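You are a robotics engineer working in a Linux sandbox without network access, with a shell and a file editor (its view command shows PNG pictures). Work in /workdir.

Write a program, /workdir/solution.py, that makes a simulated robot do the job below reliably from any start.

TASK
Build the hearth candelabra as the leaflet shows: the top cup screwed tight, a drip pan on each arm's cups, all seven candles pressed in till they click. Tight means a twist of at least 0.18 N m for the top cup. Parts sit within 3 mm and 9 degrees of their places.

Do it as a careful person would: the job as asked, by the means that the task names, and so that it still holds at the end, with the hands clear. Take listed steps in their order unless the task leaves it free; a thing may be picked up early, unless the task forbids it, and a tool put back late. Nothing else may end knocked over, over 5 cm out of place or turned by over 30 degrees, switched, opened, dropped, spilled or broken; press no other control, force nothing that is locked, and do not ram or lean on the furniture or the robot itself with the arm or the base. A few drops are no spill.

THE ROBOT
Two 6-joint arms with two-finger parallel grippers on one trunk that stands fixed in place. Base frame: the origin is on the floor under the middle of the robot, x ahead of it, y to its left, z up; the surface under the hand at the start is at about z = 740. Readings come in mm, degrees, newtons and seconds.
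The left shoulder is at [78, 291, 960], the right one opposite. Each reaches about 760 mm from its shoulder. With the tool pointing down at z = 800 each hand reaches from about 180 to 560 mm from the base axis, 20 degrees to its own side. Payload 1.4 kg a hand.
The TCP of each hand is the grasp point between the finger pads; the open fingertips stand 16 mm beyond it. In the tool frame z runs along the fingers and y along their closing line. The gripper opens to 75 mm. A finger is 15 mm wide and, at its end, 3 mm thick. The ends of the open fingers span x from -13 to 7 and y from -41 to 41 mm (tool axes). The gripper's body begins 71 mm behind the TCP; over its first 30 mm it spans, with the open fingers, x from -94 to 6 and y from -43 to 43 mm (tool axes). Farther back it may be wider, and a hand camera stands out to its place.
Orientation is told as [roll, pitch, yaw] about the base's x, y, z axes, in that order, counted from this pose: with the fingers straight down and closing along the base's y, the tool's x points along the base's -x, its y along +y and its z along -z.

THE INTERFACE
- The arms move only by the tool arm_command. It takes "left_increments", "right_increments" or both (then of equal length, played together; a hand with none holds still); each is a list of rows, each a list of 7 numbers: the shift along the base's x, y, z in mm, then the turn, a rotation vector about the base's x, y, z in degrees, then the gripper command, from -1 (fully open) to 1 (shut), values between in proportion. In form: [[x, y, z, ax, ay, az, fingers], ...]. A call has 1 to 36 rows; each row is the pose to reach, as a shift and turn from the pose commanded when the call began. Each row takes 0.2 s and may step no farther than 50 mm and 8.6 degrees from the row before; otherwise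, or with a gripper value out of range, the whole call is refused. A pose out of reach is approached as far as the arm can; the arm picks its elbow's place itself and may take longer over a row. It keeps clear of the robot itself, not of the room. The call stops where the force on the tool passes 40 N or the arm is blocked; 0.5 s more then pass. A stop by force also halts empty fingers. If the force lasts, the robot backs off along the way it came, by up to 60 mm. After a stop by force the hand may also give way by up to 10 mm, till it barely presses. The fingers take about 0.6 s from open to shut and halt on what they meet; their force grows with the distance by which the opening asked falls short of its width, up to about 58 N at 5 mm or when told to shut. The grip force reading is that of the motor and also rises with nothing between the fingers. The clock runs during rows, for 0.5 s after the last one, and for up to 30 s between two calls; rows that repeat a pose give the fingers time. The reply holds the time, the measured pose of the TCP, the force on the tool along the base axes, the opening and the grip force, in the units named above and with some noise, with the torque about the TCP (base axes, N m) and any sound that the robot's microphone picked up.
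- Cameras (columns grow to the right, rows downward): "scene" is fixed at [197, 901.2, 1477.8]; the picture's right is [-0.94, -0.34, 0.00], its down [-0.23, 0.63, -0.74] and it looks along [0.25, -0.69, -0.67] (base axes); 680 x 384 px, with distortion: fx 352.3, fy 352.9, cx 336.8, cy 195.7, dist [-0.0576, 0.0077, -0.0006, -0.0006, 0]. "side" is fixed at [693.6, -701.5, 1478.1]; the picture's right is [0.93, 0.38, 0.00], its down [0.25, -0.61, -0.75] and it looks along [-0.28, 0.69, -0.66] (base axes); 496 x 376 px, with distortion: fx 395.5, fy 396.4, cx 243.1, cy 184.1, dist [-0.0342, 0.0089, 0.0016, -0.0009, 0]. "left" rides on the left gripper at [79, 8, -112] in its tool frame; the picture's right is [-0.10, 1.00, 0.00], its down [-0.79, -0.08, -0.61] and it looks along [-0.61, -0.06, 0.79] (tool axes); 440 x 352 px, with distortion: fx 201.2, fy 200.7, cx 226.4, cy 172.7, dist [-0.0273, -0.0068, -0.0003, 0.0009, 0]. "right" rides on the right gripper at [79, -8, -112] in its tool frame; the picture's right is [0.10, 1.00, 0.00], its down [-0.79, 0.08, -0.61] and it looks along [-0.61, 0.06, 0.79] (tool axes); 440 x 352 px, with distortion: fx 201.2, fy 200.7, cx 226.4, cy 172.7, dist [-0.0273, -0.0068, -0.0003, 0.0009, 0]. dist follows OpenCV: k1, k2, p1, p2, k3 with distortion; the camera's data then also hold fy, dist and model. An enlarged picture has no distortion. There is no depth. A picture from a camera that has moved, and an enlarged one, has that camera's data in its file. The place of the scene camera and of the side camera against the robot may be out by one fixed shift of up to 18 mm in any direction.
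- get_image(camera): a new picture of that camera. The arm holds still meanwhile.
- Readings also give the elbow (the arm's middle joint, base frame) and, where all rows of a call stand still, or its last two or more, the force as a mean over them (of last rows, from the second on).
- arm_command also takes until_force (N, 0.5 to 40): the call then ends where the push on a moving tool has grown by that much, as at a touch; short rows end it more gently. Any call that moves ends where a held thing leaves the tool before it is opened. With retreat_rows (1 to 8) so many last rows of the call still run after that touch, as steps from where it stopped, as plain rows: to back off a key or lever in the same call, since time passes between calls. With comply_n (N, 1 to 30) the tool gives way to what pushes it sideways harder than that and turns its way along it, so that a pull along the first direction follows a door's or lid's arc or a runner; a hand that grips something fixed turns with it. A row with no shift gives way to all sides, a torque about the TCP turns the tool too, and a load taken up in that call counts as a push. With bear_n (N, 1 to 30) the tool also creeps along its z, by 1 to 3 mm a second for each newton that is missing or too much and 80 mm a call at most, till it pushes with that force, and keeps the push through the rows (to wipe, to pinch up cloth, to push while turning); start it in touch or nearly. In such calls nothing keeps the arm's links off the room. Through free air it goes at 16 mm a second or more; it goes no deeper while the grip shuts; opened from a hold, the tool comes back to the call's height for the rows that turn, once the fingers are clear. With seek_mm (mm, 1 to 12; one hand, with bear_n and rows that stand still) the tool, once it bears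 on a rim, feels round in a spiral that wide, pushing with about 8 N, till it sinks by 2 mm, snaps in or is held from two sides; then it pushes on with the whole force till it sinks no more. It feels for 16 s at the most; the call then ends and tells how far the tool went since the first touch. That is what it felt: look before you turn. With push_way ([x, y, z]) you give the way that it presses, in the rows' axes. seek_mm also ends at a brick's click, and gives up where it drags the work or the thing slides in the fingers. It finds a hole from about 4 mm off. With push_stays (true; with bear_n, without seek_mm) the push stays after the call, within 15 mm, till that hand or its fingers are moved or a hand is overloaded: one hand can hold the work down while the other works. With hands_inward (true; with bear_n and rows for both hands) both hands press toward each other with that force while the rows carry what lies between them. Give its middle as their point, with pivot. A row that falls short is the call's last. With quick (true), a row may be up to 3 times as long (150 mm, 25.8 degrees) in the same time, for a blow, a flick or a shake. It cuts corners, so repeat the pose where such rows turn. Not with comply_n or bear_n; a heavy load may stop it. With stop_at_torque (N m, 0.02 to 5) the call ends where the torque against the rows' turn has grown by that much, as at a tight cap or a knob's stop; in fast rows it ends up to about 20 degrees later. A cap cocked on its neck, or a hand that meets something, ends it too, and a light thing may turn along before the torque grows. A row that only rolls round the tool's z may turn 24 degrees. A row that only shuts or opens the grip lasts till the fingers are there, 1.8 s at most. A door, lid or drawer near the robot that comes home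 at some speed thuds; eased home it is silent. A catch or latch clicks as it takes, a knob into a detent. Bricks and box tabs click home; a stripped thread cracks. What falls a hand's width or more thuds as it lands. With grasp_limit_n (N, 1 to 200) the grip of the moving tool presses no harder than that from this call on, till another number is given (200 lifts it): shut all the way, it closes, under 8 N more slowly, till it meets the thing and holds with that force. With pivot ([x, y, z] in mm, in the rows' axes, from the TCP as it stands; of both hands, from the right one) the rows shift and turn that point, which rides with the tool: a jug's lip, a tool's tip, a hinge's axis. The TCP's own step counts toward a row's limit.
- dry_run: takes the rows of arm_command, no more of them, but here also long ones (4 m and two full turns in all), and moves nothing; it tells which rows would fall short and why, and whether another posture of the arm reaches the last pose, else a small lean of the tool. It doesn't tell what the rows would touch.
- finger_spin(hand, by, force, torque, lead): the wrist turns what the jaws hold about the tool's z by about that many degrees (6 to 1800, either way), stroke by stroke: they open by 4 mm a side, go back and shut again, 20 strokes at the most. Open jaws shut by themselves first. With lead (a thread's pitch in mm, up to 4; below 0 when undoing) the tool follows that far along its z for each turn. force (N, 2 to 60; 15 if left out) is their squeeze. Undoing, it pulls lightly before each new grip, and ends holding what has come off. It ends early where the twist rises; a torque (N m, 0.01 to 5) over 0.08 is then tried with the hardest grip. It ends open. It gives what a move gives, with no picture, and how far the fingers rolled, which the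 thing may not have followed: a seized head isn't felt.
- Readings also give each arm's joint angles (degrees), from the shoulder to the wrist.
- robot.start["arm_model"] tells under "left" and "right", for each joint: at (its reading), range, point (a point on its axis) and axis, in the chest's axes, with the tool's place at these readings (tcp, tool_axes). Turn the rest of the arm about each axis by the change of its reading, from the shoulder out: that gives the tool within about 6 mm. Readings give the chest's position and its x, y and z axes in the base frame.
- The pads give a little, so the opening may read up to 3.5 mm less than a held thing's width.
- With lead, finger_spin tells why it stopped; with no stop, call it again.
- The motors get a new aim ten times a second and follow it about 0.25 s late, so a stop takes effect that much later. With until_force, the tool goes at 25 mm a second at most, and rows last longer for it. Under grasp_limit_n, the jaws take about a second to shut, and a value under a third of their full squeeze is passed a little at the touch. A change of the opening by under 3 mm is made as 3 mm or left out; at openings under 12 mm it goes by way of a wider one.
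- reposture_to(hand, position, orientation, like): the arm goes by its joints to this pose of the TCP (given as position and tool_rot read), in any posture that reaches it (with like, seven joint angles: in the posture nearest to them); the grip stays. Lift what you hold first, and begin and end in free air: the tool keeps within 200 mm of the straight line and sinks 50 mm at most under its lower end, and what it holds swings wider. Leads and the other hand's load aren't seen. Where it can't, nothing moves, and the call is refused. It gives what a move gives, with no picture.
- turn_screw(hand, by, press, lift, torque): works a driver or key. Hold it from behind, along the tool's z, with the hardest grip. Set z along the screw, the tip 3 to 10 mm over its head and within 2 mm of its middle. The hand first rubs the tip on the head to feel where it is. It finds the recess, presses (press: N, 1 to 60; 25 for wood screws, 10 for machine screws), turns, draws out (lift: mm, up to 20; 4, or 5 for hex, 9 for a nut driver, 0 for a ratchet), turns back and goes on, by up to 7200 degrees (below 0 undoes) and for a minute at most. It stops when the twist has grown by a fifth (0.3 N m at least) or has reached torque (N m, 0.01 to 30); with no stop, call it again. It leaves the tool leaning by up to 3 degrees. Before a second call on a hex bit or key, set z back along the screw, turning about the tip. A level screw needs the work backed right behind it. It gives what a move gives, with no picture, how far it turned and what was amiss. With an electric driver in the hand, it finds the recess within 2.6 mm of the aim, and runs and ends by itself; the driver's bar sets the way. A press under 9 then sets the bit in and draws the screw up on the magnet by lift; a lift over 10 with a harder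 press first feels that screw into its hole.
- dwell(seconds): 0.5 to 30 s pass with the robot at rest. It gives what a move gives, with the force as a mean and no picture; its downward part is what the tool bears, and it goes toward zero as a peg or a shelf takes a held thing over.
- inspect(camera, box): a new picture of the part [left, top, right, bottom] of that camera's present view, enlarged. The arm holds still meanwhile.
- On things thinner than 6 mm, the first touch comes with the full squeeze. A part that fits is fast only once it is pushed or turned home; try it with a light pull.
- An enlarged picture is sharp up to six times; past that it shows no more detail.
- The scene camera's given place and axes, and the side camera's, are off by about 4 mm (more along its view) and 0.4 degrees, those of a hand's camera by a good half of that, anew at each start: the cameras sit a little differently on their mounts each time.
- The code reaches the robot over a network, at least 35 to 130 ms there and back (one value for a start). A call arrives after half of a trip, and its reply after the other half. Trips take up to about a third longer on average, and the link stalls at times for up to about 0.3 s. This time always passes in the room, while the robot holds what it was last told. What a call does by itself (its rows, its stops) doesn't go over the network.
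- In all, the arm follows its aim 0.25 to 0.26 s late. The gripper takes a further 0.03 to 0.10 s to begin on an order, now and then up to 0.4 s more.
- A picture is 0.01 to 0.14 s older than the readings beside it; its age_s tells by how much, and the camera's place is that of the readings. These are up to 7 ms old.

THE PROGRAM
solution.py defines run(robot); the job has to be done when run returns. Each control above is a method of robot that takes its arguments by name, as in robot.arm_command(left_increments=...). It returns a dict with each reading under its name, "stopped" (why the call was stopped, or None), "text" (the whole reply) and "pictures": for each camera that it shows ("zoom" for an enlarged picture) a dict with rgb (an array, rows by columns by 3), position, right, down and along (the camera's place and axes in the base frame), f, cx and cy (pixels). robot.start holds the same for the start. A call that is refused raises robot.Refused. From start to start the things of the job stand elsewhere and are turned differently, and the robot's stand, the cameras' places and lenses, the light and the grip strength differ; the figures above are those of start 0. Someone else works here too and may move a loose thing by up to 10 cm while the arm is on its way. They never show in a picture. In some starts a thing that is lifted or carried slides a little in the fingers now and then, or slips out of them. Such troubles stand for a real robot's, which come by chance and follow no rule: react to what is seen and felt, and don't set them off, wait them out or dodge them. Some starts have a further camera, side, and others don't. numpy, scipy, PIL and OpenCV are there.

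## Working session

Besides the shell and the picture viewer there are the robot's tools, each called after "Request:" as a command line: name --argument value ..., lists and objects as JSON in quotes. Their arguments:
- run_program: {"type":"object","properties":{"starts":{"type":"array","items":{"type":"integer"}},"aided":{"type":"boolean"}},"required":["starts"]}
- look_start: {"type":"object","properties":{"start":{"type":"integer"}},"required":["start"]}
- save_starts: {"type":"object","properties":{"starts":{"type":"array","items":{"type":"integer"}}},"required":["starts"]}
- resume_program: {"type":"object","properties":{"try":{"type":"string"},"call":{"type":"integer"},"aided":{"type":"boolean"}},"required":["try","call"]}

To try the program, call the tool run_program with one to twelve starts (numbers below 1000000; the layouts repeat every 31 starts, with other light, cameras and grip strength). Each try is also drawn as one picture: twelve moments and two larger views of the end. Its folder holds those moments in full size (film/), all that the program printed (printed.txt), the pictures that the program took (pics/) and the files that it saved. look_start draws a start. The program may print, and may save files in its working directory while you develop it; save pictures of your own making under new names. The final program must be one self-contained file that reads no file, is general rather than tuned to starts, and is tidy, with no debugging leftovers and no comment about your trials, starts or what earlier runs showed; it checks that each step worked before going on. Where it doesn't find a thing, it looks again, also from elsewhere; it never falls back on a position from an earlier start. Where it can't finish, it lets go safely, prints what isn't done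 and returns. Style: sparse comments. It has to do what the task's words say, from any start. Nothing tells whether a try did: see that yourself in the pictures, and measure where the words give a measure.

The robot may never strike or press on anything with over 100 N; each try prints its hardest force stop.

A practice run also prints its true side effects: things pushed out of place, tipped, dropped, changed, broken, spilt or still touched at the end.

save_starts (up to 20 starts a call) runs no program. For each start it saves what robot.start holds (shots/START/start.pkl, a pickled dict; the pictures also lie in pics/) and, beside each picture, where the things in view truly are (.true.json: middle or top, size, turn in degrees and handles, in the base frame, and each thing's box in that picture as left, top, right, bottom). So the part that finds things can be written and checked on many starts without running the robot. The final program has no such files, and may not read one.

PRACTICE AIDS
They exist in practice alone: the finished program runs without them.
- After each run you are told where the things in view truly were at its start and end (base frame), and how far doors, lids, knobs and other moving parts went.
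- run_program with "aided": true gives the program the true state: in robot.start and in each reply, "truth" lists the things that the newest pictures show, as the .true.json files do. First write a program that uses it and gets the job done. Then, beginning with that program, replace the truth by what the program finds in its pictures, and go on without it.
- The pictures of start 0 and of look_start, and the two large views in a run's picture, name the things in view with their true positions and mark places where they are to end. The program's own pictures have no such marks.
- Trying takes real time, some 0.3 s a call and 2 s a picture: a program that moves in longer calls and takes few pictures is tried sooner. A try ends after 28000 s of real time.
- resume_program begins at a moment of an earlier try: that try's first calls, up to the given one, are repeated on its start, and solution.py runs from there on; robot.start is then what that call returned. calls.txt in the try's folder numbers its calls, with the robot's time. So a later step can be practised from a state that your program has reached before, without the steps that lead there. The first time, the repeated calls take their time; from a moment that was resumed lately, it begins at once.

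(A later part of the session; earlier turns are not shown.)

```bash
cd /workdir && cat src/c_vision.py src/d_parts.py
```

```text
# ---------------------------------------------------------------- pictures and model fitting

class Picture:
    """An undistorted picture with the camera pose `T` (x right, y down, z along the view)."""

    def __init__(self, data):
        self.f, self.centre = float(data["f"]), vec(data["cx"], data["cy"])
        self.rgb = np.asarray(data["rgb"])
        self.size = vec(self.rgb.shape[1], self.rgb.shape[0])
        if data.get("dist") is not None:
            K = np.array([[self.f, 0, self.centre[0]], [0, data.get("fy", self.f), self.centre[1]], [0, 0, 1]])
            square = np.array([[self.f, 0, self.centre[0]], [0, self.f, self.centre[1]], [0, 0, 1]])
            self.rgb = cv2.undistort(self.rgb, K, np.array(data["dist"], float), None, square)
        u, _, vt = np.linalg.svd(np.array([data["right"], data["down"], data["along"]], float).T)
        self.T = pose(data["position"], u @ vt)
        self.image = self.rgb.astype(np.float32)
        self.smooth = cv2.GaussianBlur(self.image, (0, 0), 0.8)
        self.level = cv2.GaussianBlur(self.image.mean(2), (0, 0), 4) + 25

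    @property
    def eye(self):
        return self.T[:3, 3]

    def project(self, points):
        p = (np.asarray(points) - self.eye) @ self.T[:3, :3]
        return self.centre + self.f * p[..., :2] / np.maximum(p[..., 2:], 1.0)

    def ray(self, pixel):
        p = (np.asarray(pixel, float) - self.centre) / self.f
        return np.concatenate([p, np.ones_like(p[..., :1])], -1) @ self.T[:3, :3].T

    def on_level(self, pixel, z):
        d = self.ray(pixel)
        return self.eye + d * (z - self.eye[2]) / np.minimum(d[..., 2:], -1e-3)

    def sees(self, points, margin=3.0):
        uv = self.project(points)
        ahead = (np.asarray(points) - self.eye) @ self.T[:3, 2] > 10
        return ahead & ((uv > margin) & (uv < self.size - 1 - margin)).all(-1)

    def scale(self, point):
        """Pixels per millimetre at a point."""
        return self.f / max((point - self.eye) @ self.T[:3, 2], 20.0)


def sample(image, uv):
    uv = uv.astype(np.float32)
    return cv2.remap(image, uv[..., 0], uv[..., 1], cv2.INTER_LINEAR, borderMode=cv2.BORDER_REPLICATE)


def visible_edges(pic, solids, T, blockers=(), spacing=5.0):
    """Edge points and tangents, in the part's own frame, that the picture can show."""
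    eye = apply(inv(T), pic.eye)
    centre = apply(T, np.mean([sum(s.bounds()) / 2 for s in solids], 0))
    step = spacing / pic.scale(centre)
    E = np.concatenate([e for s in solids for e in s.edges(eye, step)])
    E = E[pic.sees(apply(T, E[:, :3]))]
    E = E[~hidden(E[:, :3], eye, solids)]
    for other, where in blockers:
        E = E[~hidden(apply(T, E[:, :3]), pic.eye, other, where)]
    return E


def in_picture(pic, E, T):
    P = apply(T, E[:, :3])
    uv = pic.project(P)
    t = pic.project(P + 0.05 * E[:, 3:] @ T[:3, :3].T) - uv
    t /= np.linalg.norm(t, axis=1, keepdims=True) + 1e-12
    return P, uv, t[:, ::-1] * [1, -1]


def edge_offsets(pic, uv, normal, reach):
    """For each point, how far along its normal the nearest clear edge lies, and how clear it is."""
    s = np.arange(-math.ceil(reach) - 2, math.ceil(reach) + 2.1, 0.5)
    line = uv[:, None] + s[None, :, None] * normal[:, None]
    along = (normal[:, ::-1] * [1, -1])[:, None]
    profile = sum(sample(pic.smooth, line + k * along) for k in (-2, 0, 2)) / 3
    slope = np.linalg.norm(profile[:, 2:] - profile[:, :-2], axis=2) / sample(pic.level, uv[:, None])
    s = s[1:-1]
    peak = (slope[:, 1:-1] >= slope[:, :-2]) & (slope[:, 1:-1] > slope[:, 2:]) & (np.abs(s[1:-1]) <= reach)
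    merit = peak * slope[:, 1:-1] / (slope[:, 1:-1] + 0.08) * np.exp(-(s[1:-1] / reach) ** 2)
    i, k = np.arange(len(uv)), merit.argmax(1) + 1
    a, b, c = slope[i, k - 1], slope[i, k], slope[i, k + 1]
    offset = s[k] + 0.25 * np.clip((c - a) / np.maximum(2 * b - a - c, 1e-9), -1, 1)
    return offset, (merit.max(1) > 0) * b * b / (b * b + 0.05 ** 2)


class Fit:
    """A fitted pose; `support` is the share of the expected edges that the picture shows."""

    def __init__(self, T, support=0.0, count=0, information=np.zeros((6, 6))):
        self.T, self.support, self.count, self.information = T, support, count, information


def displaced(T, pivot, twist):
    """The pose shifted, and turned about its own point `pivot`."""
    at = apply(T, pivot)
    return pose(at + twist[:3], turn(twist[3:])) @ pose(-at) @ T


def twist_to(T, pivot, other):
    return np.r_[apply(other, pivot) - apply(T, pivot), rotvec_of(other[:3, :3] @ T[:3, :3].T)]


def refine(pic, solids, T, pivot, prior, stiffness, blockers=(), reaches=(8, 6, 4, 3, 2, 2, 1.5)):
    """Moves a pose till the model's edges lie on the picture's, while a spring draws it to the prior."""
    for n, reach in enumerate(reaches):
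        if n in (0, 3):
            E = visible_edges(pic, solids, T, blockers)
            if len(E) < 20:
                return Fit(T)
        P, uv, normal = in_picture(pic, E, T)
        offset, clear = edge_offsets(pic, uv, normal, reach)
        depth = (P - pic.eye) @ pic.T[:3, 2]
        pull = np.c_[normal * pic.f, -(normal * (uv - pic.centre)).sum(1)] / depth[:, None] @ pic.T[:3, :3].T
        J = np.c_[pull, np.radians(np.cross(P - apply(T, pivot), pull))]
        back, step = twist_to(T, pivot, prior), np.zeros(6)
        for width in (reach, reach * 0.6, reach * 0.4):
            weight = clear / (1 + ((offset - J @ step) / width) ** 2) ** 2 / (reach * reach)
            information = J.T @ (J * weight[:, None])
            step = np.linalg.solve(information + stiffness, J.T @ (weight * offset) + stiffness @ back)
        T = displaced(T, pivot, step)
    return Fit(T, float((clear * (np.abs(offset - J @ step) < 1.0)).mean()), len(E), information)


def edge_field(pic, shrink):
    """Edge direction (as a doubled angle) weighted by how clear the edge is."""
    image = cv2.resize(pic.image, None, fx=1 / shrink, fy=1 / shrink, interpolation=cv2.INTER_AREA)
    level = cv2.resize(pic.level, image.shape[1::-1], interpolation=cv2.INTER_AREA)[..., None]
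    gx, gy = (cv2.Sobel(image, cv2.CV_32F, *d, ksize=3) / (8 * level) for d in ((1, 0), (0, 1)))
    field = np.dstack([(gx * gx - gy * gy).sum(2), 2 * (gx * gy).sum(2)])
    return cv2.GaussianBlur(field / (np.linalg.norm(field, axis=2, keepdims=True) + 0.05 ** 2), (0, 0), 0.7)


def search(pic, solids, guesses, reach, blockers=(), shrink=2):
    """Slides each guessed pose up to `reach` mm across the view; gives (score, pose), the best first."""
    field = edge_field(pic, shrink)
    found = []
    for T in guesses:
        E = visible_edges(pic, solids, T, blockers, 2.5 * shrink)
        if len(E) < 12:
            continue
        P, uv, n = in_picture(pic, E, T)
        middle = P.mean(0)
        span = int(min(reach * pic.scale(middle) / shrink, 150)) + 1
        at = np.round((uv + 0.5) / shrink - 0.5).astype(int)
        low, high = at.min(0), at.max(0) + 1
        template = np.zeros((high[1] - low[1], high[0] - low[0], 2), np.float32)
        np.add.at(template, (at[:, 1] - low[1], at[:, 0] - low[0]), np.c_[n[:, 0] ** 2 - n[:, 1] ** 2, 2 * n.prod(1)])
        padded = np.pad(field, ((span + 2, span + 2), (span + 2, span + 2), (0, 0)))
        window = padded[low[1] + 2:high[1] + 2 * span + 2, low[0] + 2:high[0] + 2 * span + 2]
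        _, score, _, where = cv2.minMaxLoc(cv2.matchTemplate(window, template, cv2.TM_CCORR))
        new = unit(pic.ray(pic.project(middle) + (vec(*where) - span) * shrink))
        moved = pic.eye + new * np.linalg.norm(middle - pic.eye) - middle
        found.append((score / (len(E) + 10), shifted(T, moved)))
    return sorted(found, key=lambda item: -item[0])


def locate(pic, solids, T, pivot, spread, blockers=(), is_round=False):
    """The best fit of a model that is expected at pose T; `spread` is the covariance of that at the pivot."""
    axis = np.r_[0, 0, 0, T[:3, 2]] * is_round
    flat = np.eye(6) - np.outer(axis, axis)
    spread = flat @ spread @ flat + np.diag(vec(0.5, 0.5, 0.5, 0.2, 0.2, 0.2) ** 2)
    view = unit(apply(T, pivot) - pic.eye)
    errors = 1.2 * np.random.default_rng(0).multivariate_normal(np.zeros(6), spread, 12)
    guesses = [displaced(T, pivot, np.r_[view * (view @ e[:3]), e[3:]]) for e in [np.zeros(6), *errors, *-errors]]
    found = search(pic, solids, guesses, 3.5 * math.sqrt(spread.diagonal()[:3].max()), blockers, 3)
    stiffness = np.linalg.inv(4 * spread)
    fits = [refine(pic, solids, start, pivot, T, stiffness, blockers) for _, start in found[:3]]
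    return max(fits, key=lambda fit: fit.support, default=Fit(T))
# ---------------------------------------------------------------- the parts and the gripper

TABLE = 740.0
ROD_TOP, ROSETTE_TOP, SLEEVE_HEIGHT, HUB_HEIGHT = 174.0, 36.0, 28.0, 14.0
FLANGE_TOP, SOCKET_TOP, SOCKET_FLOOR = 16.0, 40.0, 18.0
CUP_TOP, CUP_FLOOR, CUP_RADIUS = 41.0, 19.0, 15.7
ARM_SPANS = {"long arm": 135.0, "medium arm": 105.0, "short arm": 75.0}
RACK_HOLES = [vec(52 * i - 78, 52 * j - 26, 6) for i in range(4) for j in range(2)]
ANY_SPIN = range(0, 360, 12)
LEANS = [*range(-60, 61, 5), 75, 90, 105, 120]


def socket_outline(top):
    return [(13, top - 0.5), (12.5, top), (11.25, top), (10.25, top - 1), (10.25, top - 22), (0, top - 22)]


def arm_solids(span):
    solids = [Turned([(7.2, 0), (13.5, 0), (13.5, HUB_HEIGHT), (7.2, HUB_HEIGHT)], hexagon=True)]
    for end in (-1, 1):
        solids += [block((end * 13.5, end * (span - 8)), (-6, 6), (0, 12), "x"),
                   Turned([(0, 0), (9, 0), (9, 14), (0, 14)], end * span, plain=(1, 2)),
                   Turned([(0, 14), (18, 14), (18, FLANGE_TOP), (0, FLANGE_TOP)], end * span),
                   Turned([(0, FLANGE_TOP), (13, FLANGE_TOP)] + socket_outline(SOCKET_TOP), end * span, brass=True)]
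    return solids


Grasp = collections.namedtuple("Grasp", "pose width cost")


def grasp(point, width, lean, depth, yaw=0.0, across=0.0, cost=0.0):
    """A hold on a part whose `point` lies `depth` mm beyond the TCP; a steep tool has the best view."""
    return Grasp(tool_pose(point, yaw, lean) @ pose((-across, 0, -depth)), width, cost + min(abs(lean) / 30, 2) ** 2)


def end_grasps(length):
    return [Grasp(pose((0, 0, length / 2), about("x", s)) @ pose((0, 0, -6)), length, 4.0) for s in (-90, 90)]


class Kind:
    """A sort of part: its shape, the spins about its z that leave it alike, and the ways to hold it."""

    def __init__(self, name, solids, spins=ANY_SPIN, weight=0.0, grasps=()):
        self.name, self.solids, self.spins, self.round = name, solids, spun(spins), spins is ANY_SPIN
        self.weight, self.grasps = weight, sorted(grasps, key=lambda g: g.cost)
        self.skin = np.concatenate([e[:, :3] for s in solids for e in s.edges(vec(1e4, 0, 0), 9.0)])
        self.middle = vec(0, 0, self.skin[:, 2].max() / 2)
        self.radius = np.hypot(self.skin[:, 0], self.skin[:, 1]).max()


FOOT = Kind("foot", [
    Turned([(0, 0), (67.3, 0), (70, 2.7), (70, 25.7), (0, 25.7)], plain=(1,)),
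    Turned([(0, 25.7), (23.85, 25.7), (23.85, 27.5), (12, ROSETTE_TOP), (0, ROSETTE_TOP)], brass=True, plain=(3,)),
    Turned([(0, ROSETTE_TOP), (7, ROSETTE_TOP), (7, 153), (4.85, 159), (0, 159)], hexagon=True),
    Turned([(0, 159), (3.9, 159), (3.9, ROD_TOP - 1), (2.95, ROD_TOP), (0, ROD_TOP)])],
    range(0, 360, 60), 14.0, [grasp((0, 0, 122), 14, lean, 0, 30) for lean in range(0, 71, 5)])
SLEEVE = Kind("sleeve", [
    Turned([(8.5, 0), (12, 0), (12.5, 0.5), (12.5, 27.5), (12, SLEEVE_HEIGHT), (8.5, SLEEVE_HEIGHT)], brass=True)],
    weight=0.6, grasps=[grasp((0, 0, 16), 25, lean, 6) for lean in LEANS] + end_grasps(SLEEVE_HEIGHT))
CUP = Kind("top cup", [
    Turned([(4.2, 0), (15.2, 0), (15.7, 0.5), (15.7, 16.5), (15.2, 17), (13, 17)] + socket_outline(CUP_TOP)
           + [(0, 17), (4.2, 17)], brass=True)],
    weight=1.3, grasps=[grasp((0, 0, 12), 31, lean, 8) for lean in LEANS] + end_grasps(CUP_TOP))
PAN = Kind("drip pan", [
    Turned([(13.7, 0), (25.2, 0), (26, 0.8), (26, 10), (24.45, 10), (22.5, 7.5), (17, 7.5), (15.5, 9), (13.7, 9)],
           brass=True)],
    weight=0.9, grasps=[grasp((0, 0, 5), 52, lean, 13, across=np.clip(lean / 10, -4, 4)) for lean in range(-30, 51, 5)])
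CANDLE = Kind("candle", [Turned([(0, 0), (9, 0), (10, 1), (10, 83), (2, 89), (0, 89)])],
              weight=0.3, grasps=[grasp((0, 0, 66), 20, lean, 2) for lean in LEANS])
ARMS = [Kind(name, arm_solids(span), (0, 180), 1.3 + span / 50,
             [grasp((x, 0, 9), 12, lean, 10, cost=abs(x - 30) / 40) for x in (-30, 27, 36) for lean in range(-30, 46, 5)])
        for name, span in ARM_SPANS.items()]
RACK = Kind("rack", [block((-100, 100), (-48, 48), (0, 28), "xyz")], (0, 180))

# Sections of a finger: z, its back edge's x, and how far its inner and outer faces lie outside the opening.
FINGER = np.array([(16, -5, 0, 3), (2, -18, 0, 5.5), (-11, -29, 0, 7.6), (-39, -62, 1, 19.5), (-54, -99, 3, 27),
                   (-72, -99, 4.5, 31)], float)
FINGER_OUTLINE = [[(6, 3, 14.7), (6, 7.6, -11), (6, 19.85, -40.3)], [(6, 0.3, 15.7), (6, 2.5, 15.7)],
                  [(5.5, 0, 15.7), (-4.6, 0, 15.7), (-17.3, 0, 1.8), (-33, 0, -22.3)]]


@functools.lru_cache(None)
def gripper_solids(width):
    """What of the gripper the hand camera sees; the fingers' outline holds at full opening."""
    solids = [block((-99, 9), (-width / 2 - 31, width / 2 + 31), (-190, -58))]
    for sign in (-1, 1):
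        def place(points):
            return (np.array(points, float) + [0, width / 2, 0]) * [1, sign, 1]
        rings = [[(x, y, z) for x in (back, 6) for y in (inner, outer)] for z, back, inner, outer in FINGER]
        solids += [Convex(place(rings[0] + rings[1] + rings[2]), map(place, FINGER_OUTLINE)),
                   Convex(place(rings[2] + rings[3] + rings[4] + rings[5]))]
    return solids


@functools.lru_cache(None)
def gripper_spheres(side, width):
    """Centres (tool frame) and radii of spheres that cover the gripper with some room to spare."""
    balls = []
    for z in (16, 9, 2, -6, -14, -24, -34, -44, -54, -66):
        back, inner, outer = (np.interp(-z, -FINGER[:, 0], FINGER[:, k]) for k in (1, 2, 3))
        for x in np.linspace(back, 6, int((6 - back) / 11) + 2):
            balls += [(x, s * (width / 2 + y), z, max(0, -z / 25)) for s in (-1, 1) for y in (inner, outer)]
    balls += [(x, y, -81, 14) for x in np.linspace(-85, -3, 7) for y in np.linspace(-36, 36, 6)]
    balls += [(-85, 0, -98, 22), (84, 8 * SIDE[side], -120, 21)] + [(-44, 0, z, 35) for z in range(-100, -170, -20)]
    balls += [(x, 8 * SIDE[side], -122, 10) for x in range(-10, 75, 10)]
    return np.array(balls, float)


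def camera_mount(side):
    s = SIDE[side]
    u, _, vt = np.linalg.svd(np.array([[-0.0977 * s, 0.9952, 0], [-0.7871, -0.0773 * s, -0.612],
                                       [-0.609, -0.0598 * s, 0.7909]]).T)
    return pose((79.5, 7.8 * s, -112.2), u @ vt)
```

```bash
cd /workdir && cat src/e_belief.py src/f_hand.py src/g_space.py
```

```text
# ---------------------------------------------------------------- where things and hands really are

class Offsets:
    """Six estimated joint angles."""

    def __init__(self):
        self.value = np.zeros(6)

    def correct(self, error):
        self.value = self.value + error


class Frame:
    """An estimated pose T on a parent (a frame or a hand); its errors are a shift and a turn in the parent's axes."""

    def __init__(self, T, parent=None):
        self.T, self.parent = T, parent

    @property
    def pose(self):
        return self.T if self.parent is None else self.parent.pose @ self.T

    def correct(self, error):
        self.T = pose(self.T[:3, 3] + error[:3], turn(error[3:]) @ self.T[:3, :3])

    def errors(self, point):
        """How the errors of each block shift and turn a point that rides on this frame."""
        R = np.eye(3) if self.parent is None else self.parent.pose[:3, :3]
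        own = np.c_[np.r_[R, np.zeros((3, 3))], twists(self.pose[:3, 3], R.T, point)]
        return [(self, own)] + (self.parent.errors(point) if self.parent else [])


class Thing(Frame):
    def __init__(self, kind):
        super().__init__(np.eye(4))
        self.kind = kind

    @property
    def middle(self):
        return apply(self.pose, self.kind.middle)

    @property
    def upright(self):
        return self.pose[2, 2] > 0.95


def twists(origins, axes, point):
    """How a point shifts and turns for each degree about each of the axes."""
    return np.r_[np.radians(np.cross(axes, point - origins)).T, axes.T]


class Belief:
    """A Kalman filter over blocks of six numbers, each an Offsets or a Frame."""

    def __init__(self):
        self.blocks, self.covariance = [], np.zeros((0, 0))

    def span(self, block):
        if block not in self.blocks:
            self.blocks.append(block)
            self.covariance = np.pad(self.covariance, (0, 6))
        first = 6 * self.blocks.index(block)
        return slice(first, first + 6)

    def doubt(self, block, sigma, keep=0.0):
        """Keeps only a share of what is known about a block, and adds fresh doubt."""
        span, keep = self.span(block), np.broadcast_to(keep, 6)
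        self.covariance[span] *= keep[:, None]
        self.covariance[:, span] *= keep
        self.covariance[span, span] += np.diag(np.broadcast_to(sigma, 6) ** 2.0)

    def matrix(self, terms):
        spans = [self.span(block) for block, _ in terms]
        H = np.zeros((6, len(self.covariance)))
        for span, (_, J) in zip(spans, terms):
            H[:, span] += J
        return H

    def spread(self, terms):
        H = self.matrix(terms)
        return H @ self.covariance @ H.T

    def update(self, terms, innovation, information, gate=np.inf):
        """Takes a measurement in, unless it is more surprising than `gate` allows."""
        H = self.matrix(terms)
        across = self.covariance @ H.T
        weight = np.linalg.solve(information @ H @ across + np.eye(6), information)
        if innovation @ weight @ innovation > gate:
            return False
        self.covariance -= across @ weight @ across.T
        self.covariance = (self.covariance + self.covariance.T) / 2
        for block, error in zip(self.blocks, (across @ weight @ innovation).reshape(-1, 6)):
            block.correct(error)
        return True
# ---------------------------------------------------------------- one arm with its gripper and camera

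FRICTION = vec(0.42, 1.6, 1.45, 1.6, 1.25, 0.72)
SAG = vec(0, 0.25, 0.15, 0.1, 0, 0)
STIFFNESS = vec(1300, 1300, 1300, 175, 175, 175)
SHAKE = FRICTION * [1, 1, -1, 1, 1, 1]
BIAS_LIMIT = vec(0.25, 0.7, 0.7, 1.0, 1.0, 0.5)
PLAY = vec(0.15, 0.15, 0.15, 0.25, 0.25, 0.25)


def reading(reply, side):
    R = Rotation.from_euler("xyz", reply[side + "_tool_rot"], degrees=True).as_matrix()
    return pose(reply[side + "_position"], R @ TOOL_DOWN)


def swings(first, last, count):
    return np.repeat(np.linspace(first, last, count) * (-1.0) ** np.arange(count), 2)


class Hand:
    """Poses are in the table's frame; `q` holds the joint angles as the motors read them."""

    def __init__(self, robot, belief, side):
        self.robot, self.belief, self.side = robot, belief, side
        self.offsets, self.play = Offsets(), Offsets()
        self.base, self.camera = Frame(pose(shoulder(side))), Frame(camera_mount(side), self)
        belief.doubt(self.offsets, vec(0.3, 1, 1, 3, 2, 3))
        belief.doubt(self.play, PLAY)
        belief.doubt(self.base, vec(8, 8, 8, 0.6, 0.6, 0.5))
        belief.doubt(self.camera, vec(2.5, 2.5, 2.5, 0.2, 0.2, 0.2))
        self.command = reading(robot.start, side)
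        self.q = joints_for(side, self.command)
        self.width, self.opening, self.held = robot.start[side + "_gripper_width"], 75.0, None
        self.bias, self.reply = np.zeros(6), robot.start
        self.lens = robot.start["pictures"][side]

    # -- geometry

    @property
    def stand(self):
        return self.base.T @ pose(-shoulder(self.side))

    def links(self, q):
        origins, axes, T = links(self.side, q + self.offsets.value + self.play.value)
        stand = self.stand
        return apply(stand, origins), axes @ stand[:3, :3].T, stand @ T

    def joints(self, T):
        return joints_for(self.side, inv(self.stand) @ T) - self.offsets.value - self.play.value

    @property
    def pose(self):
        return self.links(self.q)[2]

    def spheres(self, q, width, load=None):
        """Spheres (x, y, z, radius) round the gripper, wrist and forearm, and round points held in the tool frame."""
        origins, axes, T = self.links(q)
        own = gripper_spheres(self.side, round(width))
        if load is not None:
            own = np.r_[own, np.c_[load, np.zeros(len(load))]]
        arm = np.r_[[(0, 0, 0, 0, 1, 0)] * 2, [(0, 0, 0, 1 - k, k, 0) for k in (0, 0.5, 1)],
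                    [(0, 0, 1 - k, k, 0, 0) for k in np.arange(6) / 6]] @ origins
        arm[..., :2, :] += axes[..., 4:5, :] * [[25], [55]]
        centres = np.concatenate([apply(T, own[:, :3]), arm], -2)
        radii = np.r_[own[:, 3], [38] * 2, [42] * 3, [45] * 6]
        return np.concatenate([centres, np.broadcast_to(radii[:, None], centres.shape[:-1] + (1,))], -1)

    def errors(self, point):
        joints = twists(*self.links(self.q)[:2], point)
        return [(self.offsets, joints), (self.play, joints)] + self.base.errors(point)

    # -- calls

    def take(self, reply):
        self.reply, self.width = reply, reply[self.side + "_gripper_width"]
        q = joints_for(self.side, reading(reply, self.side))
        keep = np.exp(-np.abs(q - self.q) / 8 - np.minimum(np.abs(q - self.q), 0.3))
        self.play.value = self.play.value * keep
        self.belief.doubt(self.play, PLAY * np.sqrt(1 - keep ** 2), keep)
        self.q = q

    def droop(self, q, weight):
        """How far the joints give to a downward load at the tool."""
        origins, axes, T = links(self.side, q)
        return -weight * np.cross(axes, T[:3, 3] - origins)[:, 2] / STIFFNESS

    def send(self, aims, push=0.0, **options):
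        """Plays joint aims as rows, allowing for the load and a downward push; False where the call is stopped."""
        weight = (self.held.kind.weight if self.held else 0.0) - push
        poses = [links(self.side, q - SAG - self.bias - self.droop(q, weight))[2] for q in aims]
        while poses:
            rows, start = [], self.command
            while poses and len(rows) < 36 and (not rows or np.linalg.norm(rows[-1][3:6]) < 150):
                self.command = poses.pop(0)
                rows.append([*map(float, self.command[:3, 3] - start[:3, 3]),
                             *map(float, rotvec_of(self.command[:3, :3] @ start[:3, :3].T)), 1 - self.opening / 37.5])
            self.take(self.robot.arm_command(**{self.side + "_increments": rows}, quick=True, **options))
            if self.reply["stopped"]:
                self.command = reading(self.reply, self.side)
                return False
        return True

    def resync(self):
        """Restates the commanded pose, which a row that fell short changes without notice; in free air only."""
        angles = Rotation.from_matrix(self.command[:3, :3] @ TOOL_DOWN).as_euler("xyz", degrees=True)
        with contextlib.suppress(self.robot.Refused):
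            self.take(self.robot.reposture_to(hand=self.side, position=self.command[:3, 3].tolist(),
                                              orientation=angles.tolist(), like=self.reply[self.side + "_joint angles"]))

    def follow(self, path, rest=2, **options):
        """Runs along joint positions, leading each joint by its friction."""
        path = np.array([self.q, *path])
        lead = 0.82 * FRICTION * np.clip(np.diff(path, axis=0) / 0.02, -1, 1)
        aims = list(path[1:] + lead)
        return self.send(aims + [aims[-1]] * rest + [path[-1]], **options)

    def line(self, T, step=8.0):
        """Joint positions along the straight way to a pose, as far as the arm reaches."""
        start = self.pose
        shift, spin = T[:3, 3] - start[:3, 3], rotvec_of(T[:3, :3] @ start[:3, :3].T)
        count = int(max(np.linalg.norm(shift), 3 * np.linalg.norm(spin)) / step) + 1
        path = (self.joints(pose(start[:3, 3] + k * shift, turn(k * spin) @ start[:3, :3]))
                for k in np.arange(1, count + 1) / count)
        return list(itertools.takewhile(lambda q: joint_margin(q) > -2, path)) or [self.q]

    def slide(self, T, step=8.0, **options):
        return self.follow(self.line(T, step), **options)

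    def settle(self, T, tolerance=1.0, tries=3):
        """Shakes the joints loose round a pose, ever less, so that friction leaves them close to it."""
        for _ in range(tries):
            q = self.joints(T)
            self.send([q + k * SHAKE for k in swings(1.4, 0.6, 8)] + [q])
            self.bias = np.clip(self.bias + 0.5 * (self.q - q), -BIAS_LIMIT, BIAS_LIMIT)
            if apart(self.pose, T) < tolerance:
                break

    def reach(self, T, tolerance, step=8.0):
        self.slide(T, step)
        if apart(self.pose, T) > tolerance:
            self.settle(T, tolerance, 2)

    def fingers(self, opening, **options):
        self.opening = float(np.clip(opening, 0, 75))
        rows = [[0, 0, 0, 0, 0, 0, 1 - self.opening / 37.5]] * 3
        self.take(self.robot.arm_command(**{self.side + "_increments": rows}, **options))

    # -- pictures

    def view(self):
        return self.placed(self.robot.get_image(camera=self.side)["pictures"][self.side])

    def zoom(self, points, margin):
        """An enlarged picture round some points, or None where they are out of view."""
        p = apply(inv(self.camera.pose), points)
        size = vec(*np.shape(self.lens["rgb"])[1::-1])
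        uv = vec(self.lens["cx"], self.lens["cy"]) + self.lens["f"] * p[:, :2] / np.maximum(p[:, 2:], 1)
        inside = (p[:, 2] > 20) & ((uv > 0) & (uv < size)).all(1)
        if inside.mean() < 0.3:
            return None
        p, uv = p[inside], uv[inside]
        middle, room = (uv.min(0) + uv.max(0)) / 2, np.ptp(uv, axis=0) + 2 * margin * self.lens["f"] / p[:, 2].mean()
        room = size * np.clip((room / size).max(), 1 / 6, 0.995)
        corner = np.clip(middle - room / 2, 0, size - room - 0.5)
        reply = self.robot.inspect(camera=self.side, box=[float(v) for v in (*corner, *(corner + room))])
        return self.placed(reply["pictures"]["zoom"])

    def placed(self, data):
        pic = Picture(data)
        pic.T = self.camera.pose
        return pic
# ---------------------------------------------------------------- clearance and routes

FAR = 40.0
LEVER = vec(7, 7, 6, 4, 3.5, 2.2)
STAND = [(pose((42, 0, 822)), vec(133, 455, 38), 0.0), (pose((0, 0, 1200)), vec(0, 0, 350), 55.0)]
STAND += [(pose(shoulder(side) - 30 * UP), vec(0, 0, 80), 62.0) for side in SIDE]


class Space:
    """Obstacles as boxes with rounded upright edges: (pose, half sizes, radius)."""

    def __init__(self, things, extra=()):
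        self.boxes = STAND + list(extra)
        for thing in things:
            for solid in thing.kind.solids:
                low, high = solid.bounds()
                radius = solid.radius if isinstance(solid, Turned) else 0.0
                self.boxes.append((thing.pose @ pose((low + high) / 2), (high - low) / 2 - [radius, radius, 0], radius))
        self.middles = np.array([T[:3, 3] for T, _, _ in self.boxes])
        self.extents = np.array([np.abs(T[:3, :3]) @ (half + [r, r, 0]) for T, half, r in self.boxes]) + FAR

    def clearance(self, spheres):
        """The least gap for each set of spheres (x, y, z, radius); fingertips may come nearer to the table."""
        flat = spheres.reshape(-1, 4)
        x, y, z, r = flat.T.copy()
        gap = np.minimum((z - r - TABLE) * np.where(r < 0.5, 4, 1), FAR)
        low, high = vec(*((c - r).min() for c in (x, y, z))), vec(*((c + r).max() for c in (x, y, z)))
        for i in np.flatnonzero(((self.middles + self.extents > low) & (self.middles - self.extents < high)).all(1)):
            (T, half, radius), middle, extent = self.boxes[i], self.middles[i], self.extents[i]
            k = np.flatnonzero(np.abs(x - middle[0]) - r < extent[0])
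            k = k[(np.abs(y[k] - middle[1]) - r[k] < extent[1]) & (np.abs(z[k] - middle[2]) - r[k] < extent[2])]
            dx, dy, above = (np.abs((flat[k, :3] - middle) @ T[:3, :3]) - half).T
            side = np.hypot(np.maximum(dx, 0), np.maximum(dy, 0)) + np.minimum(np.maximum(dx, dy), 0) - radius
            distance = np.hypot(np.maximum(side, 0), np.maximum(above, 0)) + np.minimum(np.maximum(side, above), 0)
            gap[k] = np.minimum(gap[k], distance - r[k])
        return gap.reshape(spheres.shape[:-1]).min(-1)


def between(a, b, step):
    """Joint positions after a up to b, about `step` mm apart at the tool."""
    count = int(np.linalg.norm((b - a) * LEVER) / step) + 1
    return list(a + (b - a) * np.arange(1, count + 1)[:, None] / count)


def waypoints(hand, ends, count, rng):
    poses = []
    for T in ends:
        poses += [shifted(T, UP * rise) @ pose((0, 0, -back))
                  for rise, back in ((25, 0), (60, 0), (120, 0), (200, 0), (0, 50), (30, 110))]
    for _ in range(count):
        k = rng.choice([0, 1, rng.random()])
        p = ends[0][:3, 3] * (1 - k) + ends[1][:3, 3] * k + rng.normal(0, 70, 3)
        p[2] = rng.uniform(TABLE + 90, TABLE + 360)
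        R = ends[round(k)][:3, :3]
        if rng.random() < 0.6:
            R = tool_pose(p, bearing(p - shoulder(hand.side)) + rng.normal(0, 35), rng.uniform(0, 70))[:3, :3]
        poses.append(pose(p, R))
    return [q for q in hand.joints(np.array(poses)) if joint_margin(q) > 4]


def route(hand, goal, space, margin):
    """Joint positions that lead to the goal and keep the margin, except close to both ends; None if there are none."""
    load = apply(hand.held.T, hand.held.kind.skin) if hand.held else None
    width = max(hand.width, hand.opening)
    ends = hand.spheres(np.array([hand.q, goal]), width, load)
    at_ends = space.clearance(ends) - 1.5

    def free(qs):
        spheres = hand.spheres(np.array(qs), width, load)
        away = np.linalg.norm(spheres[:, None, :4, :3] - ends[:, :4, :3], axis=3).max(2)
        return space.clearance(spheres) > np.minimum(margin, (at_ends + 0.2 * np.maximum(away - 25, 0)).min(1))

    rng = np.random.default_rng(0)
    for count in (30, 150):
        extra = waypoints(hand, [hand.pose, hand.links(goal)[2]], count, rng)
        nodes = np.array([hand.q, goal] + [q for q, ok in zip(extra, free(extra + [goal])) if ok])
        cost, checked = np.linalg.norm((nodes[:, None] - nodes) * LEVER, axis=2) + 30, set()
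        for _ in range(10 * count):
            before = dijkstra(cost, indices=1, return_predecessors=True)[1]
            if before[0] < 0:
                break
            chain = [0]
            while chain[-1] != 1:
                chain.append(before[chain[-1]])
            for a, b in zip(chain, chain[1:]):
                if (a, b) not in checked and not free(between(nodes[a], nodes[b], 14)).all():
                    cost[a, b] = cost[b, a] = 0
                    break
                checked.add((a, b))
            else:
                return nodes[chain]
    return None
```

```bash
cd /workdir && cat src/h_bench.py src/j_seat.py src/k_stage.py
```

```text
# ---------------------------------------------------------------- looking, planning and carrying

ON_TABLE = vec(10, 10, 0.15, 0.1, 0.1, 5)
IN_HAND = vec(2, 0.5, 2, 1.5, 3, 1.5)
FINGER_ROOM = 16.0
SEATED = vec(0.5, 0.5, 0.5, 1.2, 1.2, 2)


class Trouble(Exception):
    """A step did not go as it should."""


Plan = collections.namedtuple("Plan", "merit hand grasp spin take")


class Target:
    """Poses, on a holder or on the table, where a thing may be let go; it comes down to them from the height `hover`."""

    def __init__(self, holder, places, hover, costs=0.0, grasps=None):
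        self.holder, self.hover, self.grasps = holder, hover, grasps
        self.costs = np.broadcast_to(costs, places.shape[:-2]).ravel()
        self.places = places.reshape(-1, 4, 4)

    @property
    def frame(self):
        return self.holder.pose if self.holder else np.eye(4)


def at_height(T, z):
    return raised(T, z - T[2, 3])


def hover_over(thing, T):
    """How far above a grasp the fingertips are clear of the thing."""
    return np.maximum(apply(thing.pose, thing.kind.skin)[:, 2].max() - T[..., 2, 3] + 24, 40)


def resting(kind, T):
    """The pose in which a part comes to rest on the table when it is let go at T."""
    axis = T[:3, 2]
    level = UP * np.sign(axis[2]) if abs(axis[2]) > 0.7 else unit(axis * [1, 1, 0])
    T = displaced(T, kind.middle, np.r_[0, 0, 0, rotvec_of(align(axis, level))])
    return raised(T, TABLE - apply(T, kind.skin)[:, 2].min())


def against(frame, other, point):
    """How the errors of each block move a point of one frame against another frame."""
    return frame.errors(point) + [(block, -J) for block, J in other.errors(point)]


class Bench:
    """Both hands and what is known of the things on the table."""

    def __init__(self, robot):
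        self.belief = Belief()
        self.hands = [Hand(robot, self.belief, side) for side in SIDE]
        self.things, self.walls = [], []

    def add(self, kind, T, parent=None, sigma=ON_TABLE):
        self.things.append(Thing(kind))
        self.attach(self.things[-1], T, parent, sigma)
        return self.things[-1]

    def attach(self, thing, T, parent=None, sigma=ON_TABLE):
        thing.T, thing.parent = T if parent is None else inv(parent.pose) @ T, parent
        self.belief.doubt(thing, sigma)

    def other(self, hand):
        return self.hands[hand is self.hands[0]]

    def space(self, without=(), other=None, ghosts=()):
        extra = list(self.walls)
        if other:
            balls = other.spheres(other.q, other.width)
            balls = np.r_[balls[balls[:, 3] > 20], [[*apply(other.pose, (-35, 0, -35)), 68]]]
            extra += [(pose(b[:3]), vec(0, 0, b[3]), b[3]) for b in balls]
        return Space([t for t in self.things if t.parent not in self.hands and t not in without] + list(ghosts), extra)

    def on_table(self, points, margin):
        return np.min(np.asarray(points)[..., 0]) > 215 + margin

    # -- seeing

    def blockers(self, hand, pic, thing=None):
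        near = [t for t in self.things if t is not thing and pic.sees(apply(t.pose, t.kind.skin), -20).any()]
        return [(gripper_solids(round(hand.width)), hand.pose)] + [(t.kind.solids, t.pose) for t in near]

    def believe(self, hand, terms, T, pivot, fit):
        ray = apply(T, pivot) - hand.camera.pose[:3, 3]
        floor = np.diag(vec(0.1, 0.1, 0.1, 0.25, 0.25, 0.25) ** 2)
        floor[:3, :3] += np.outer(ray, ray) * 0.003 ** 2
        information = np.linalg.solve(np.eye(6) + fit.information @ floor, fit.information)
        return self.belief.update(terms, twist_to(T, pivot, fit.T), information, gate=45)

    def measure(self, hand, thing, around=None, size=30.0, least=0.42):
        """Looks closely at a thing, or at the piece of it round a point of its own; False if it isn't there."""
        T, skin = thing.pose, thing.kind.skin
        if around is not None:
            skin = skin[np.linalg.norm(skin - around, axis=1) < size]
        pivot = (skin.min(0) + skin.max(0)) / 2
        terms = against(thing, hand.camera, apply(T, pivot))
        spread = self.belief.spread(terms)
        pic = hand.zoom(apply(T, skin), 3 + 2 * math.sqrt(spread.diagonal()[:3].max()))
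        if pic is None:
            return False
        fit = locate(pic, thing.kind.solids, T, pivot, spread, self.blockers(hand, pic, thing), thing.kind.round)
        return fit.support > least and self.believe(hand, terms, T, pivot, fit)

    def calibrate(self, hand):
        """Finds the camera's place on the gripper from the outline of the open fingers."""
        T, pivot = hand.pose, vec(0, 0, 0)
        terms = against(hand, hand.camera, T[:3, 3])
        pic = hand.zoom(apply(T, [(6, -42, 16), (6, 42, 16), (6, -50, -25), (6, 50, -25)]), 4)
        fit = locate(pic, gripper_solids(75), T, pivot, self.belief.spread(terms))
        return fit.support > 0.5 and self.believe(hand, terms, T, pivot, fit)

    # -- moving

    def travel(self, hand, T, margin=25.0):
        goal = hand.joints(T)
        if joint_margin(goal) < 0:
            raise Trouble("a pose is out of reach")
        for room in (margin, margin / 2):
            nodes = route(hand, goal, self.space(other=self.other(hand)), room)
            if nodes is not None:
                break
        else:
            raise Trouble("there is no free way")
        path = []
        for a, b in zip(nodes, nodes[1:]):
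            steps = between(a, b, 30)
            path += [(a + steps[0]) / 2] + steps[:-1] + [b + (a - b) / len(steps) * k for k in (0.5, 0.15, 0)]
        hand.bias *= 0.5
        if not hand.follow(path):
            raise Trouble("the arm met something on its way")
        hand.resync()

    def merits(self, hand, poses, rises, width, space):
        """How good each tool pose is to come down to from so far above; zero at best."""
        q = hand.joints(raised(poses[:, None], np.reshape(rises, (-1, 1)) * [0, 0.5, 1]))
        margin, merits = joint_margin(q).min(1), np.full(len(poses), -np.inf)
        k = np.flatnonzero(margin > 3)
        if len(k):
            gap = space.clearance(hand.spheres(q[k], width + FINGER_ROOM)).min(1)
            merit = np.minimum(margin[k] / 12, 1) + 2 * np.sqrt(np.clip(gap / 10, 0, 1)) - 3
            merits[k] = np.where(gap > 2.5, merit - np.abs(q[k, 0, 4:]) @ [0.003, 0.001], -np.inf)
        return merits

    def takes(self, hand, thing, grasp, space):
        """The tool's poses for a grasp at each spin of the part, kept clear of the table, and their merits."""
        poses = thing.pose @ thing.kind.spins @ grasp.pose
        tips = apply(poses, gripper_spheres(hand.side, round(grasp.width + FINGER_ROOM))[:12, :3])[..., 2].min(1)
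        lacks = np.maximum(TABLE + 2.5 - tips, 0)
        merits = self.merits(hand, raised(poses, lacks), hover_over(thing, poses), grasp.width, space)
        return raised(poses, lacks), np.where(lacks < 5, merits, -np.inf)

    def puts(self, hand, target, grip, width, space):
        rises = target.hover - target.places[:, 2, 3]
        return self.merits(hand, target.frame @ target.places @ grip, rises, width, space) - target.costs

    def plan(self, thing, target, hands=None, ghosts=(), slack=0.3):
        """The best way to take a thing so that it can be let down at the target, or None."""
        best = Plan(-np.inf, None, None, None, None)
        here, there = self.space(ghosts=ghosts), self.space([thing], ghosts=ghosts)
        for grasp, hand in itertools.product(target.grasps or thing.kind.grasps, hands or self.hands):
            if best.hand and best.merit > -grasp.cost - target.costs.min() - slack:
                break
            poses, merits = self.takes(hand, thing, grasp, here)
            k = merits.argmax()
            if merits[k] - grasp.cost > best.merit:
                merit = merits[k] - grasp.cost + self.puts(hand, target, grasp.pose, grasp.width, there).max()
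                if merit > best.merit:
                    best = Plan(merit, hand, grasp, thing.kind.spins[k], poses[k])
        return best if best.hand else None

    def park(self, hand):
        T = tool_pose((250, 520 * SIDE[hand.side], TABLE + 250), 35 * SIDE[hand.side], 15)
        if apart(hand.pose, T) > 30:
            self.travel(hand, T)

    def pick(self, thing, plan):
        hand, width, name = plan.hand, plan.grasp.width, thing.kind.name
        self.park(self.other(hand))
        thing.T = thing.T @ plan.spin
        grip, rise = inv(thing.pose) @ plan.take, hover_over(thing, plan.take)
        hand.opening = width + FINGER_ROOM
        self.travel(hand, raised(plan.take, rise))
        if thing.parent is None:
            self.belief.doubt(thing, ON_TABLE * [0.2, 0.2, 1, 1, 1, 0.3], 1.0)
        if not self.measure(hand, thing):
            raise Trouble(f"the {name} isn't where it was")
        T = thing.pose @ grip
        hand.reach(raised(T, rise - 8), 3)
        hand.reach(T, 2, 4)
        hand.fingers(0)
        if not width - 5 < hand.width < width + 3:
            raise Trouble(f"the {name} isn't in the fingers")
        self.attach(thing, thing.pose, hand, IN_HAND)
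        thing.T[1, 3] -= apply(thing.T, thing.kind.middle)[1]
        hand.held, hand.held_width = thing, width
        hand.slide(raised(hand.pose, 40), 5)

    def carry(self, hand, target):
        """Takes the held thing to hover over the place that suits the hand best, and gives that place."""
        thing = hand.held
        merits = self.puts(hand, target, inv(thing.T), hand.held_width, self.space())
        if merits.max() == -np.inf:
            raise Trouble(f"the {thing.kind.name} can't be put down as it is held")
        place = target.places[merits.argmax()]
        self.travel(hand, target.frame @ at_height(place, target.hover) @ inv(thing.T))
        return place

    def let_go(self, hand, T, parent=None, sigma=ON_TABLE):
        thing, hand.held = hand.held, None
        self.attach(thing, T, parent, sigma)
        hand.send([hand.q] * 3)
        hand.fingers(hand.held_width + FINGER_ROOM)

    def move(self, thing, plan, target):
        """Puts a thing down elsewhere on the table."""
        self.pick(thing, plan)
        hand = plan.hand
        self.measure(hand, thing)
        place = self.carry(hand, target)
        hand.reach(raised(place, 12) @ inv(thing.T), 2.5)
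        hand.reach(raised(place, -1.5) @ inv(thing.T), 3, 3)
        self.let_go(hand, resting(thing.kind, thing.pose))
        hand.slide(raised(hand.pose, hover_over(thing, hand.pose)))
        return self.measure(hand, thing)
# ---------------------------------------------------------------- putting parts together

class Seat(Target):
    """A part's place on a holder. Its underside meets the holder at the height `mouth`; it may drop the last bit."""

    def __init__(self, kind, holder, place, mouth, drops=(0,), grasps=None):
        drops = np.array(drops, float)
        super().__init__(holder, raised(place, drops)[:, None] @ kind.spins, mouth + 14, drops[:, None] / 15, grasps)
        self.kind, self.place, self.mouth = kind, place, mouth


def look_at_seat(bench, hand, seat):
    if seat.holder.kind is FOOT:
        return bench.measure(hand, seat.holder)
    return bench.measure(hand, seat.holder, at_height(seat.place, seat.mouth)[:3, 3], 45)


def aim(bench, hand, seat, hover, tolerance):
    """Brings the held thing to a pose on the holder, by looking at both."""
    thing, holder = hand.held, seat.holder
    for attempt in range(5):
        hand.settle(holder.pose @ hover @ inv(thing.T), tolerance, 1 + (attempt > 0))
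        seen = look_at_seat(bench, hand, seat)
        error = twist_to(holder.pose @ hover, np.zeros(3), thing.pose)
        say("  aim", error, np.sqrt(bench.belief.spread(against(thing, holder, thing.pose[:3, 3])).diagonal()))
        if seen and np.linalg.norm(error[:2]) < tolerance and np.linalg.norm(error[3:]) < 1.5:
            return


def height_on(hand, seat):
    return (inv(seat.frame) @ hand.held.pose)[2, 3]


def lower(hand, seat, place, z, step):
    """Slides the held thing down to a height on the holder; gives how far it stays above."""
    hand.slide(seat.frame @ at_height(place, z) @ inv(hand.held.T), step)
    return height_on(hand, seat) - z
# ---------------------------------------------------------------- making room on the table

@contextlib.contextmanager
def supposing(thing, T):
    before = thing.T, thing.parent
    thing.T, thing.parent = T, None
    try:
        yield
    finally:
        thing.T, thing.parent = before


def outline_of(kind, T):
    return apply(T, kind.skin[::3])[:, :2]


def stops_for(bench, thing, ghosts, lying):
    """Free places on the table, as targets, the handiest first."""
    kind = thing.kind
    taken = cKDTree(np.concatenate([outline_of(t.kind, t.pose) for t in [*bench.things, *ghosts] if t is not thing]))
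    spots = np.array([(x, y, TABLE) for x in range(240, 521, 20) for y in range(-560, 561, 20)], float)
    room = taken.query(spots[:, :2])[0] - min(kind.radius, 45)
    spans = np.array([np.linalg.norm((spots - shoulder(side))[:, :2], axis=1) for side in SIDE])
    nearer = spans[int(thing.middle[1] < 0)]
    costs = np.abs(spans - 340).min(0) + 0.1 * np.abs(nearer - 340) + 2 * np.maximum(70 - room, 0)
    chosen = []
    for k in np.argsort(costs):
        if room[k] < 20 or any(np.linalg.norm(spots[k] - c) < 55 for c in chosen) or not bench.on_table(spots[k], 45):
            continue
        chosen.append(spots[k])
        out = bearing(spots[k] - shoulder(list(SIDE)[spans[:, k].argmin()]))
        for yaw in (0, 180, 40, -40, 140, -140, 90, -90) if lying else (0,) if kind.round else (0, 30, -30, 60, -60, 90):
            T = resting(kind, pose(spots[k], about("z", out + yaw) @ about("y", 90 * lying)) @ pose(-kind.middle))
            points = outline_of(kind, T)
            if taken.query(points)[0].min() > 20 and bench.on_table(points, 15):
                yield T, table_target(kind, T, tipped=not lying and not thing.upright)
        if len(chosen) == 16:
            return


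def table_target(kind, T, tipped):
    """A part that is being stood up may be let go while it still leans a little."""
    tilts = vec(0, -8, 8, -16, 16) if tipped else vec(0)
    places = T @ kind.spins @ pose((0, 0, 0), about("y", tilts))[:, None]
    places = raised(places, TABLE - apply(places, kind.skin)[..., 2].min(-1))
    return Target(None, places, T[2, 3] + 30, np.abs(tilts)[:, None] / 8)


def find_moves(bench, thing, target, ghosts=(), hands=None):
    """The stops on the table, two at most, by way of which a thing gets to a target; None if there are none."""
    if bench.plan(thing, target, hands, ghosts, np.inf):
        return []
    last = []
    for T, stop in stops_for(bench, thing, ghosts, lying=False):
        with supposing(thing, T):
            if not bench.plan(thing, target, hands, ghosts, np.inf):
                continue
        if bench.plan(thing, stop, slack=np.inf):
            return [stop]
        last.append(stop)
        if len(last) == 8:
            break
    for T, stop in stops_for(bench, thing, (), lying=not thing.upright) if last else ():
        if bench.plan(thing, stop, slack=np.inf):
            with supposing(thing, T):
                for second in last[:3]:
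                    if bench.plan(thing, second, slack=np.inf):
                        return [stop, second]
    return None
```

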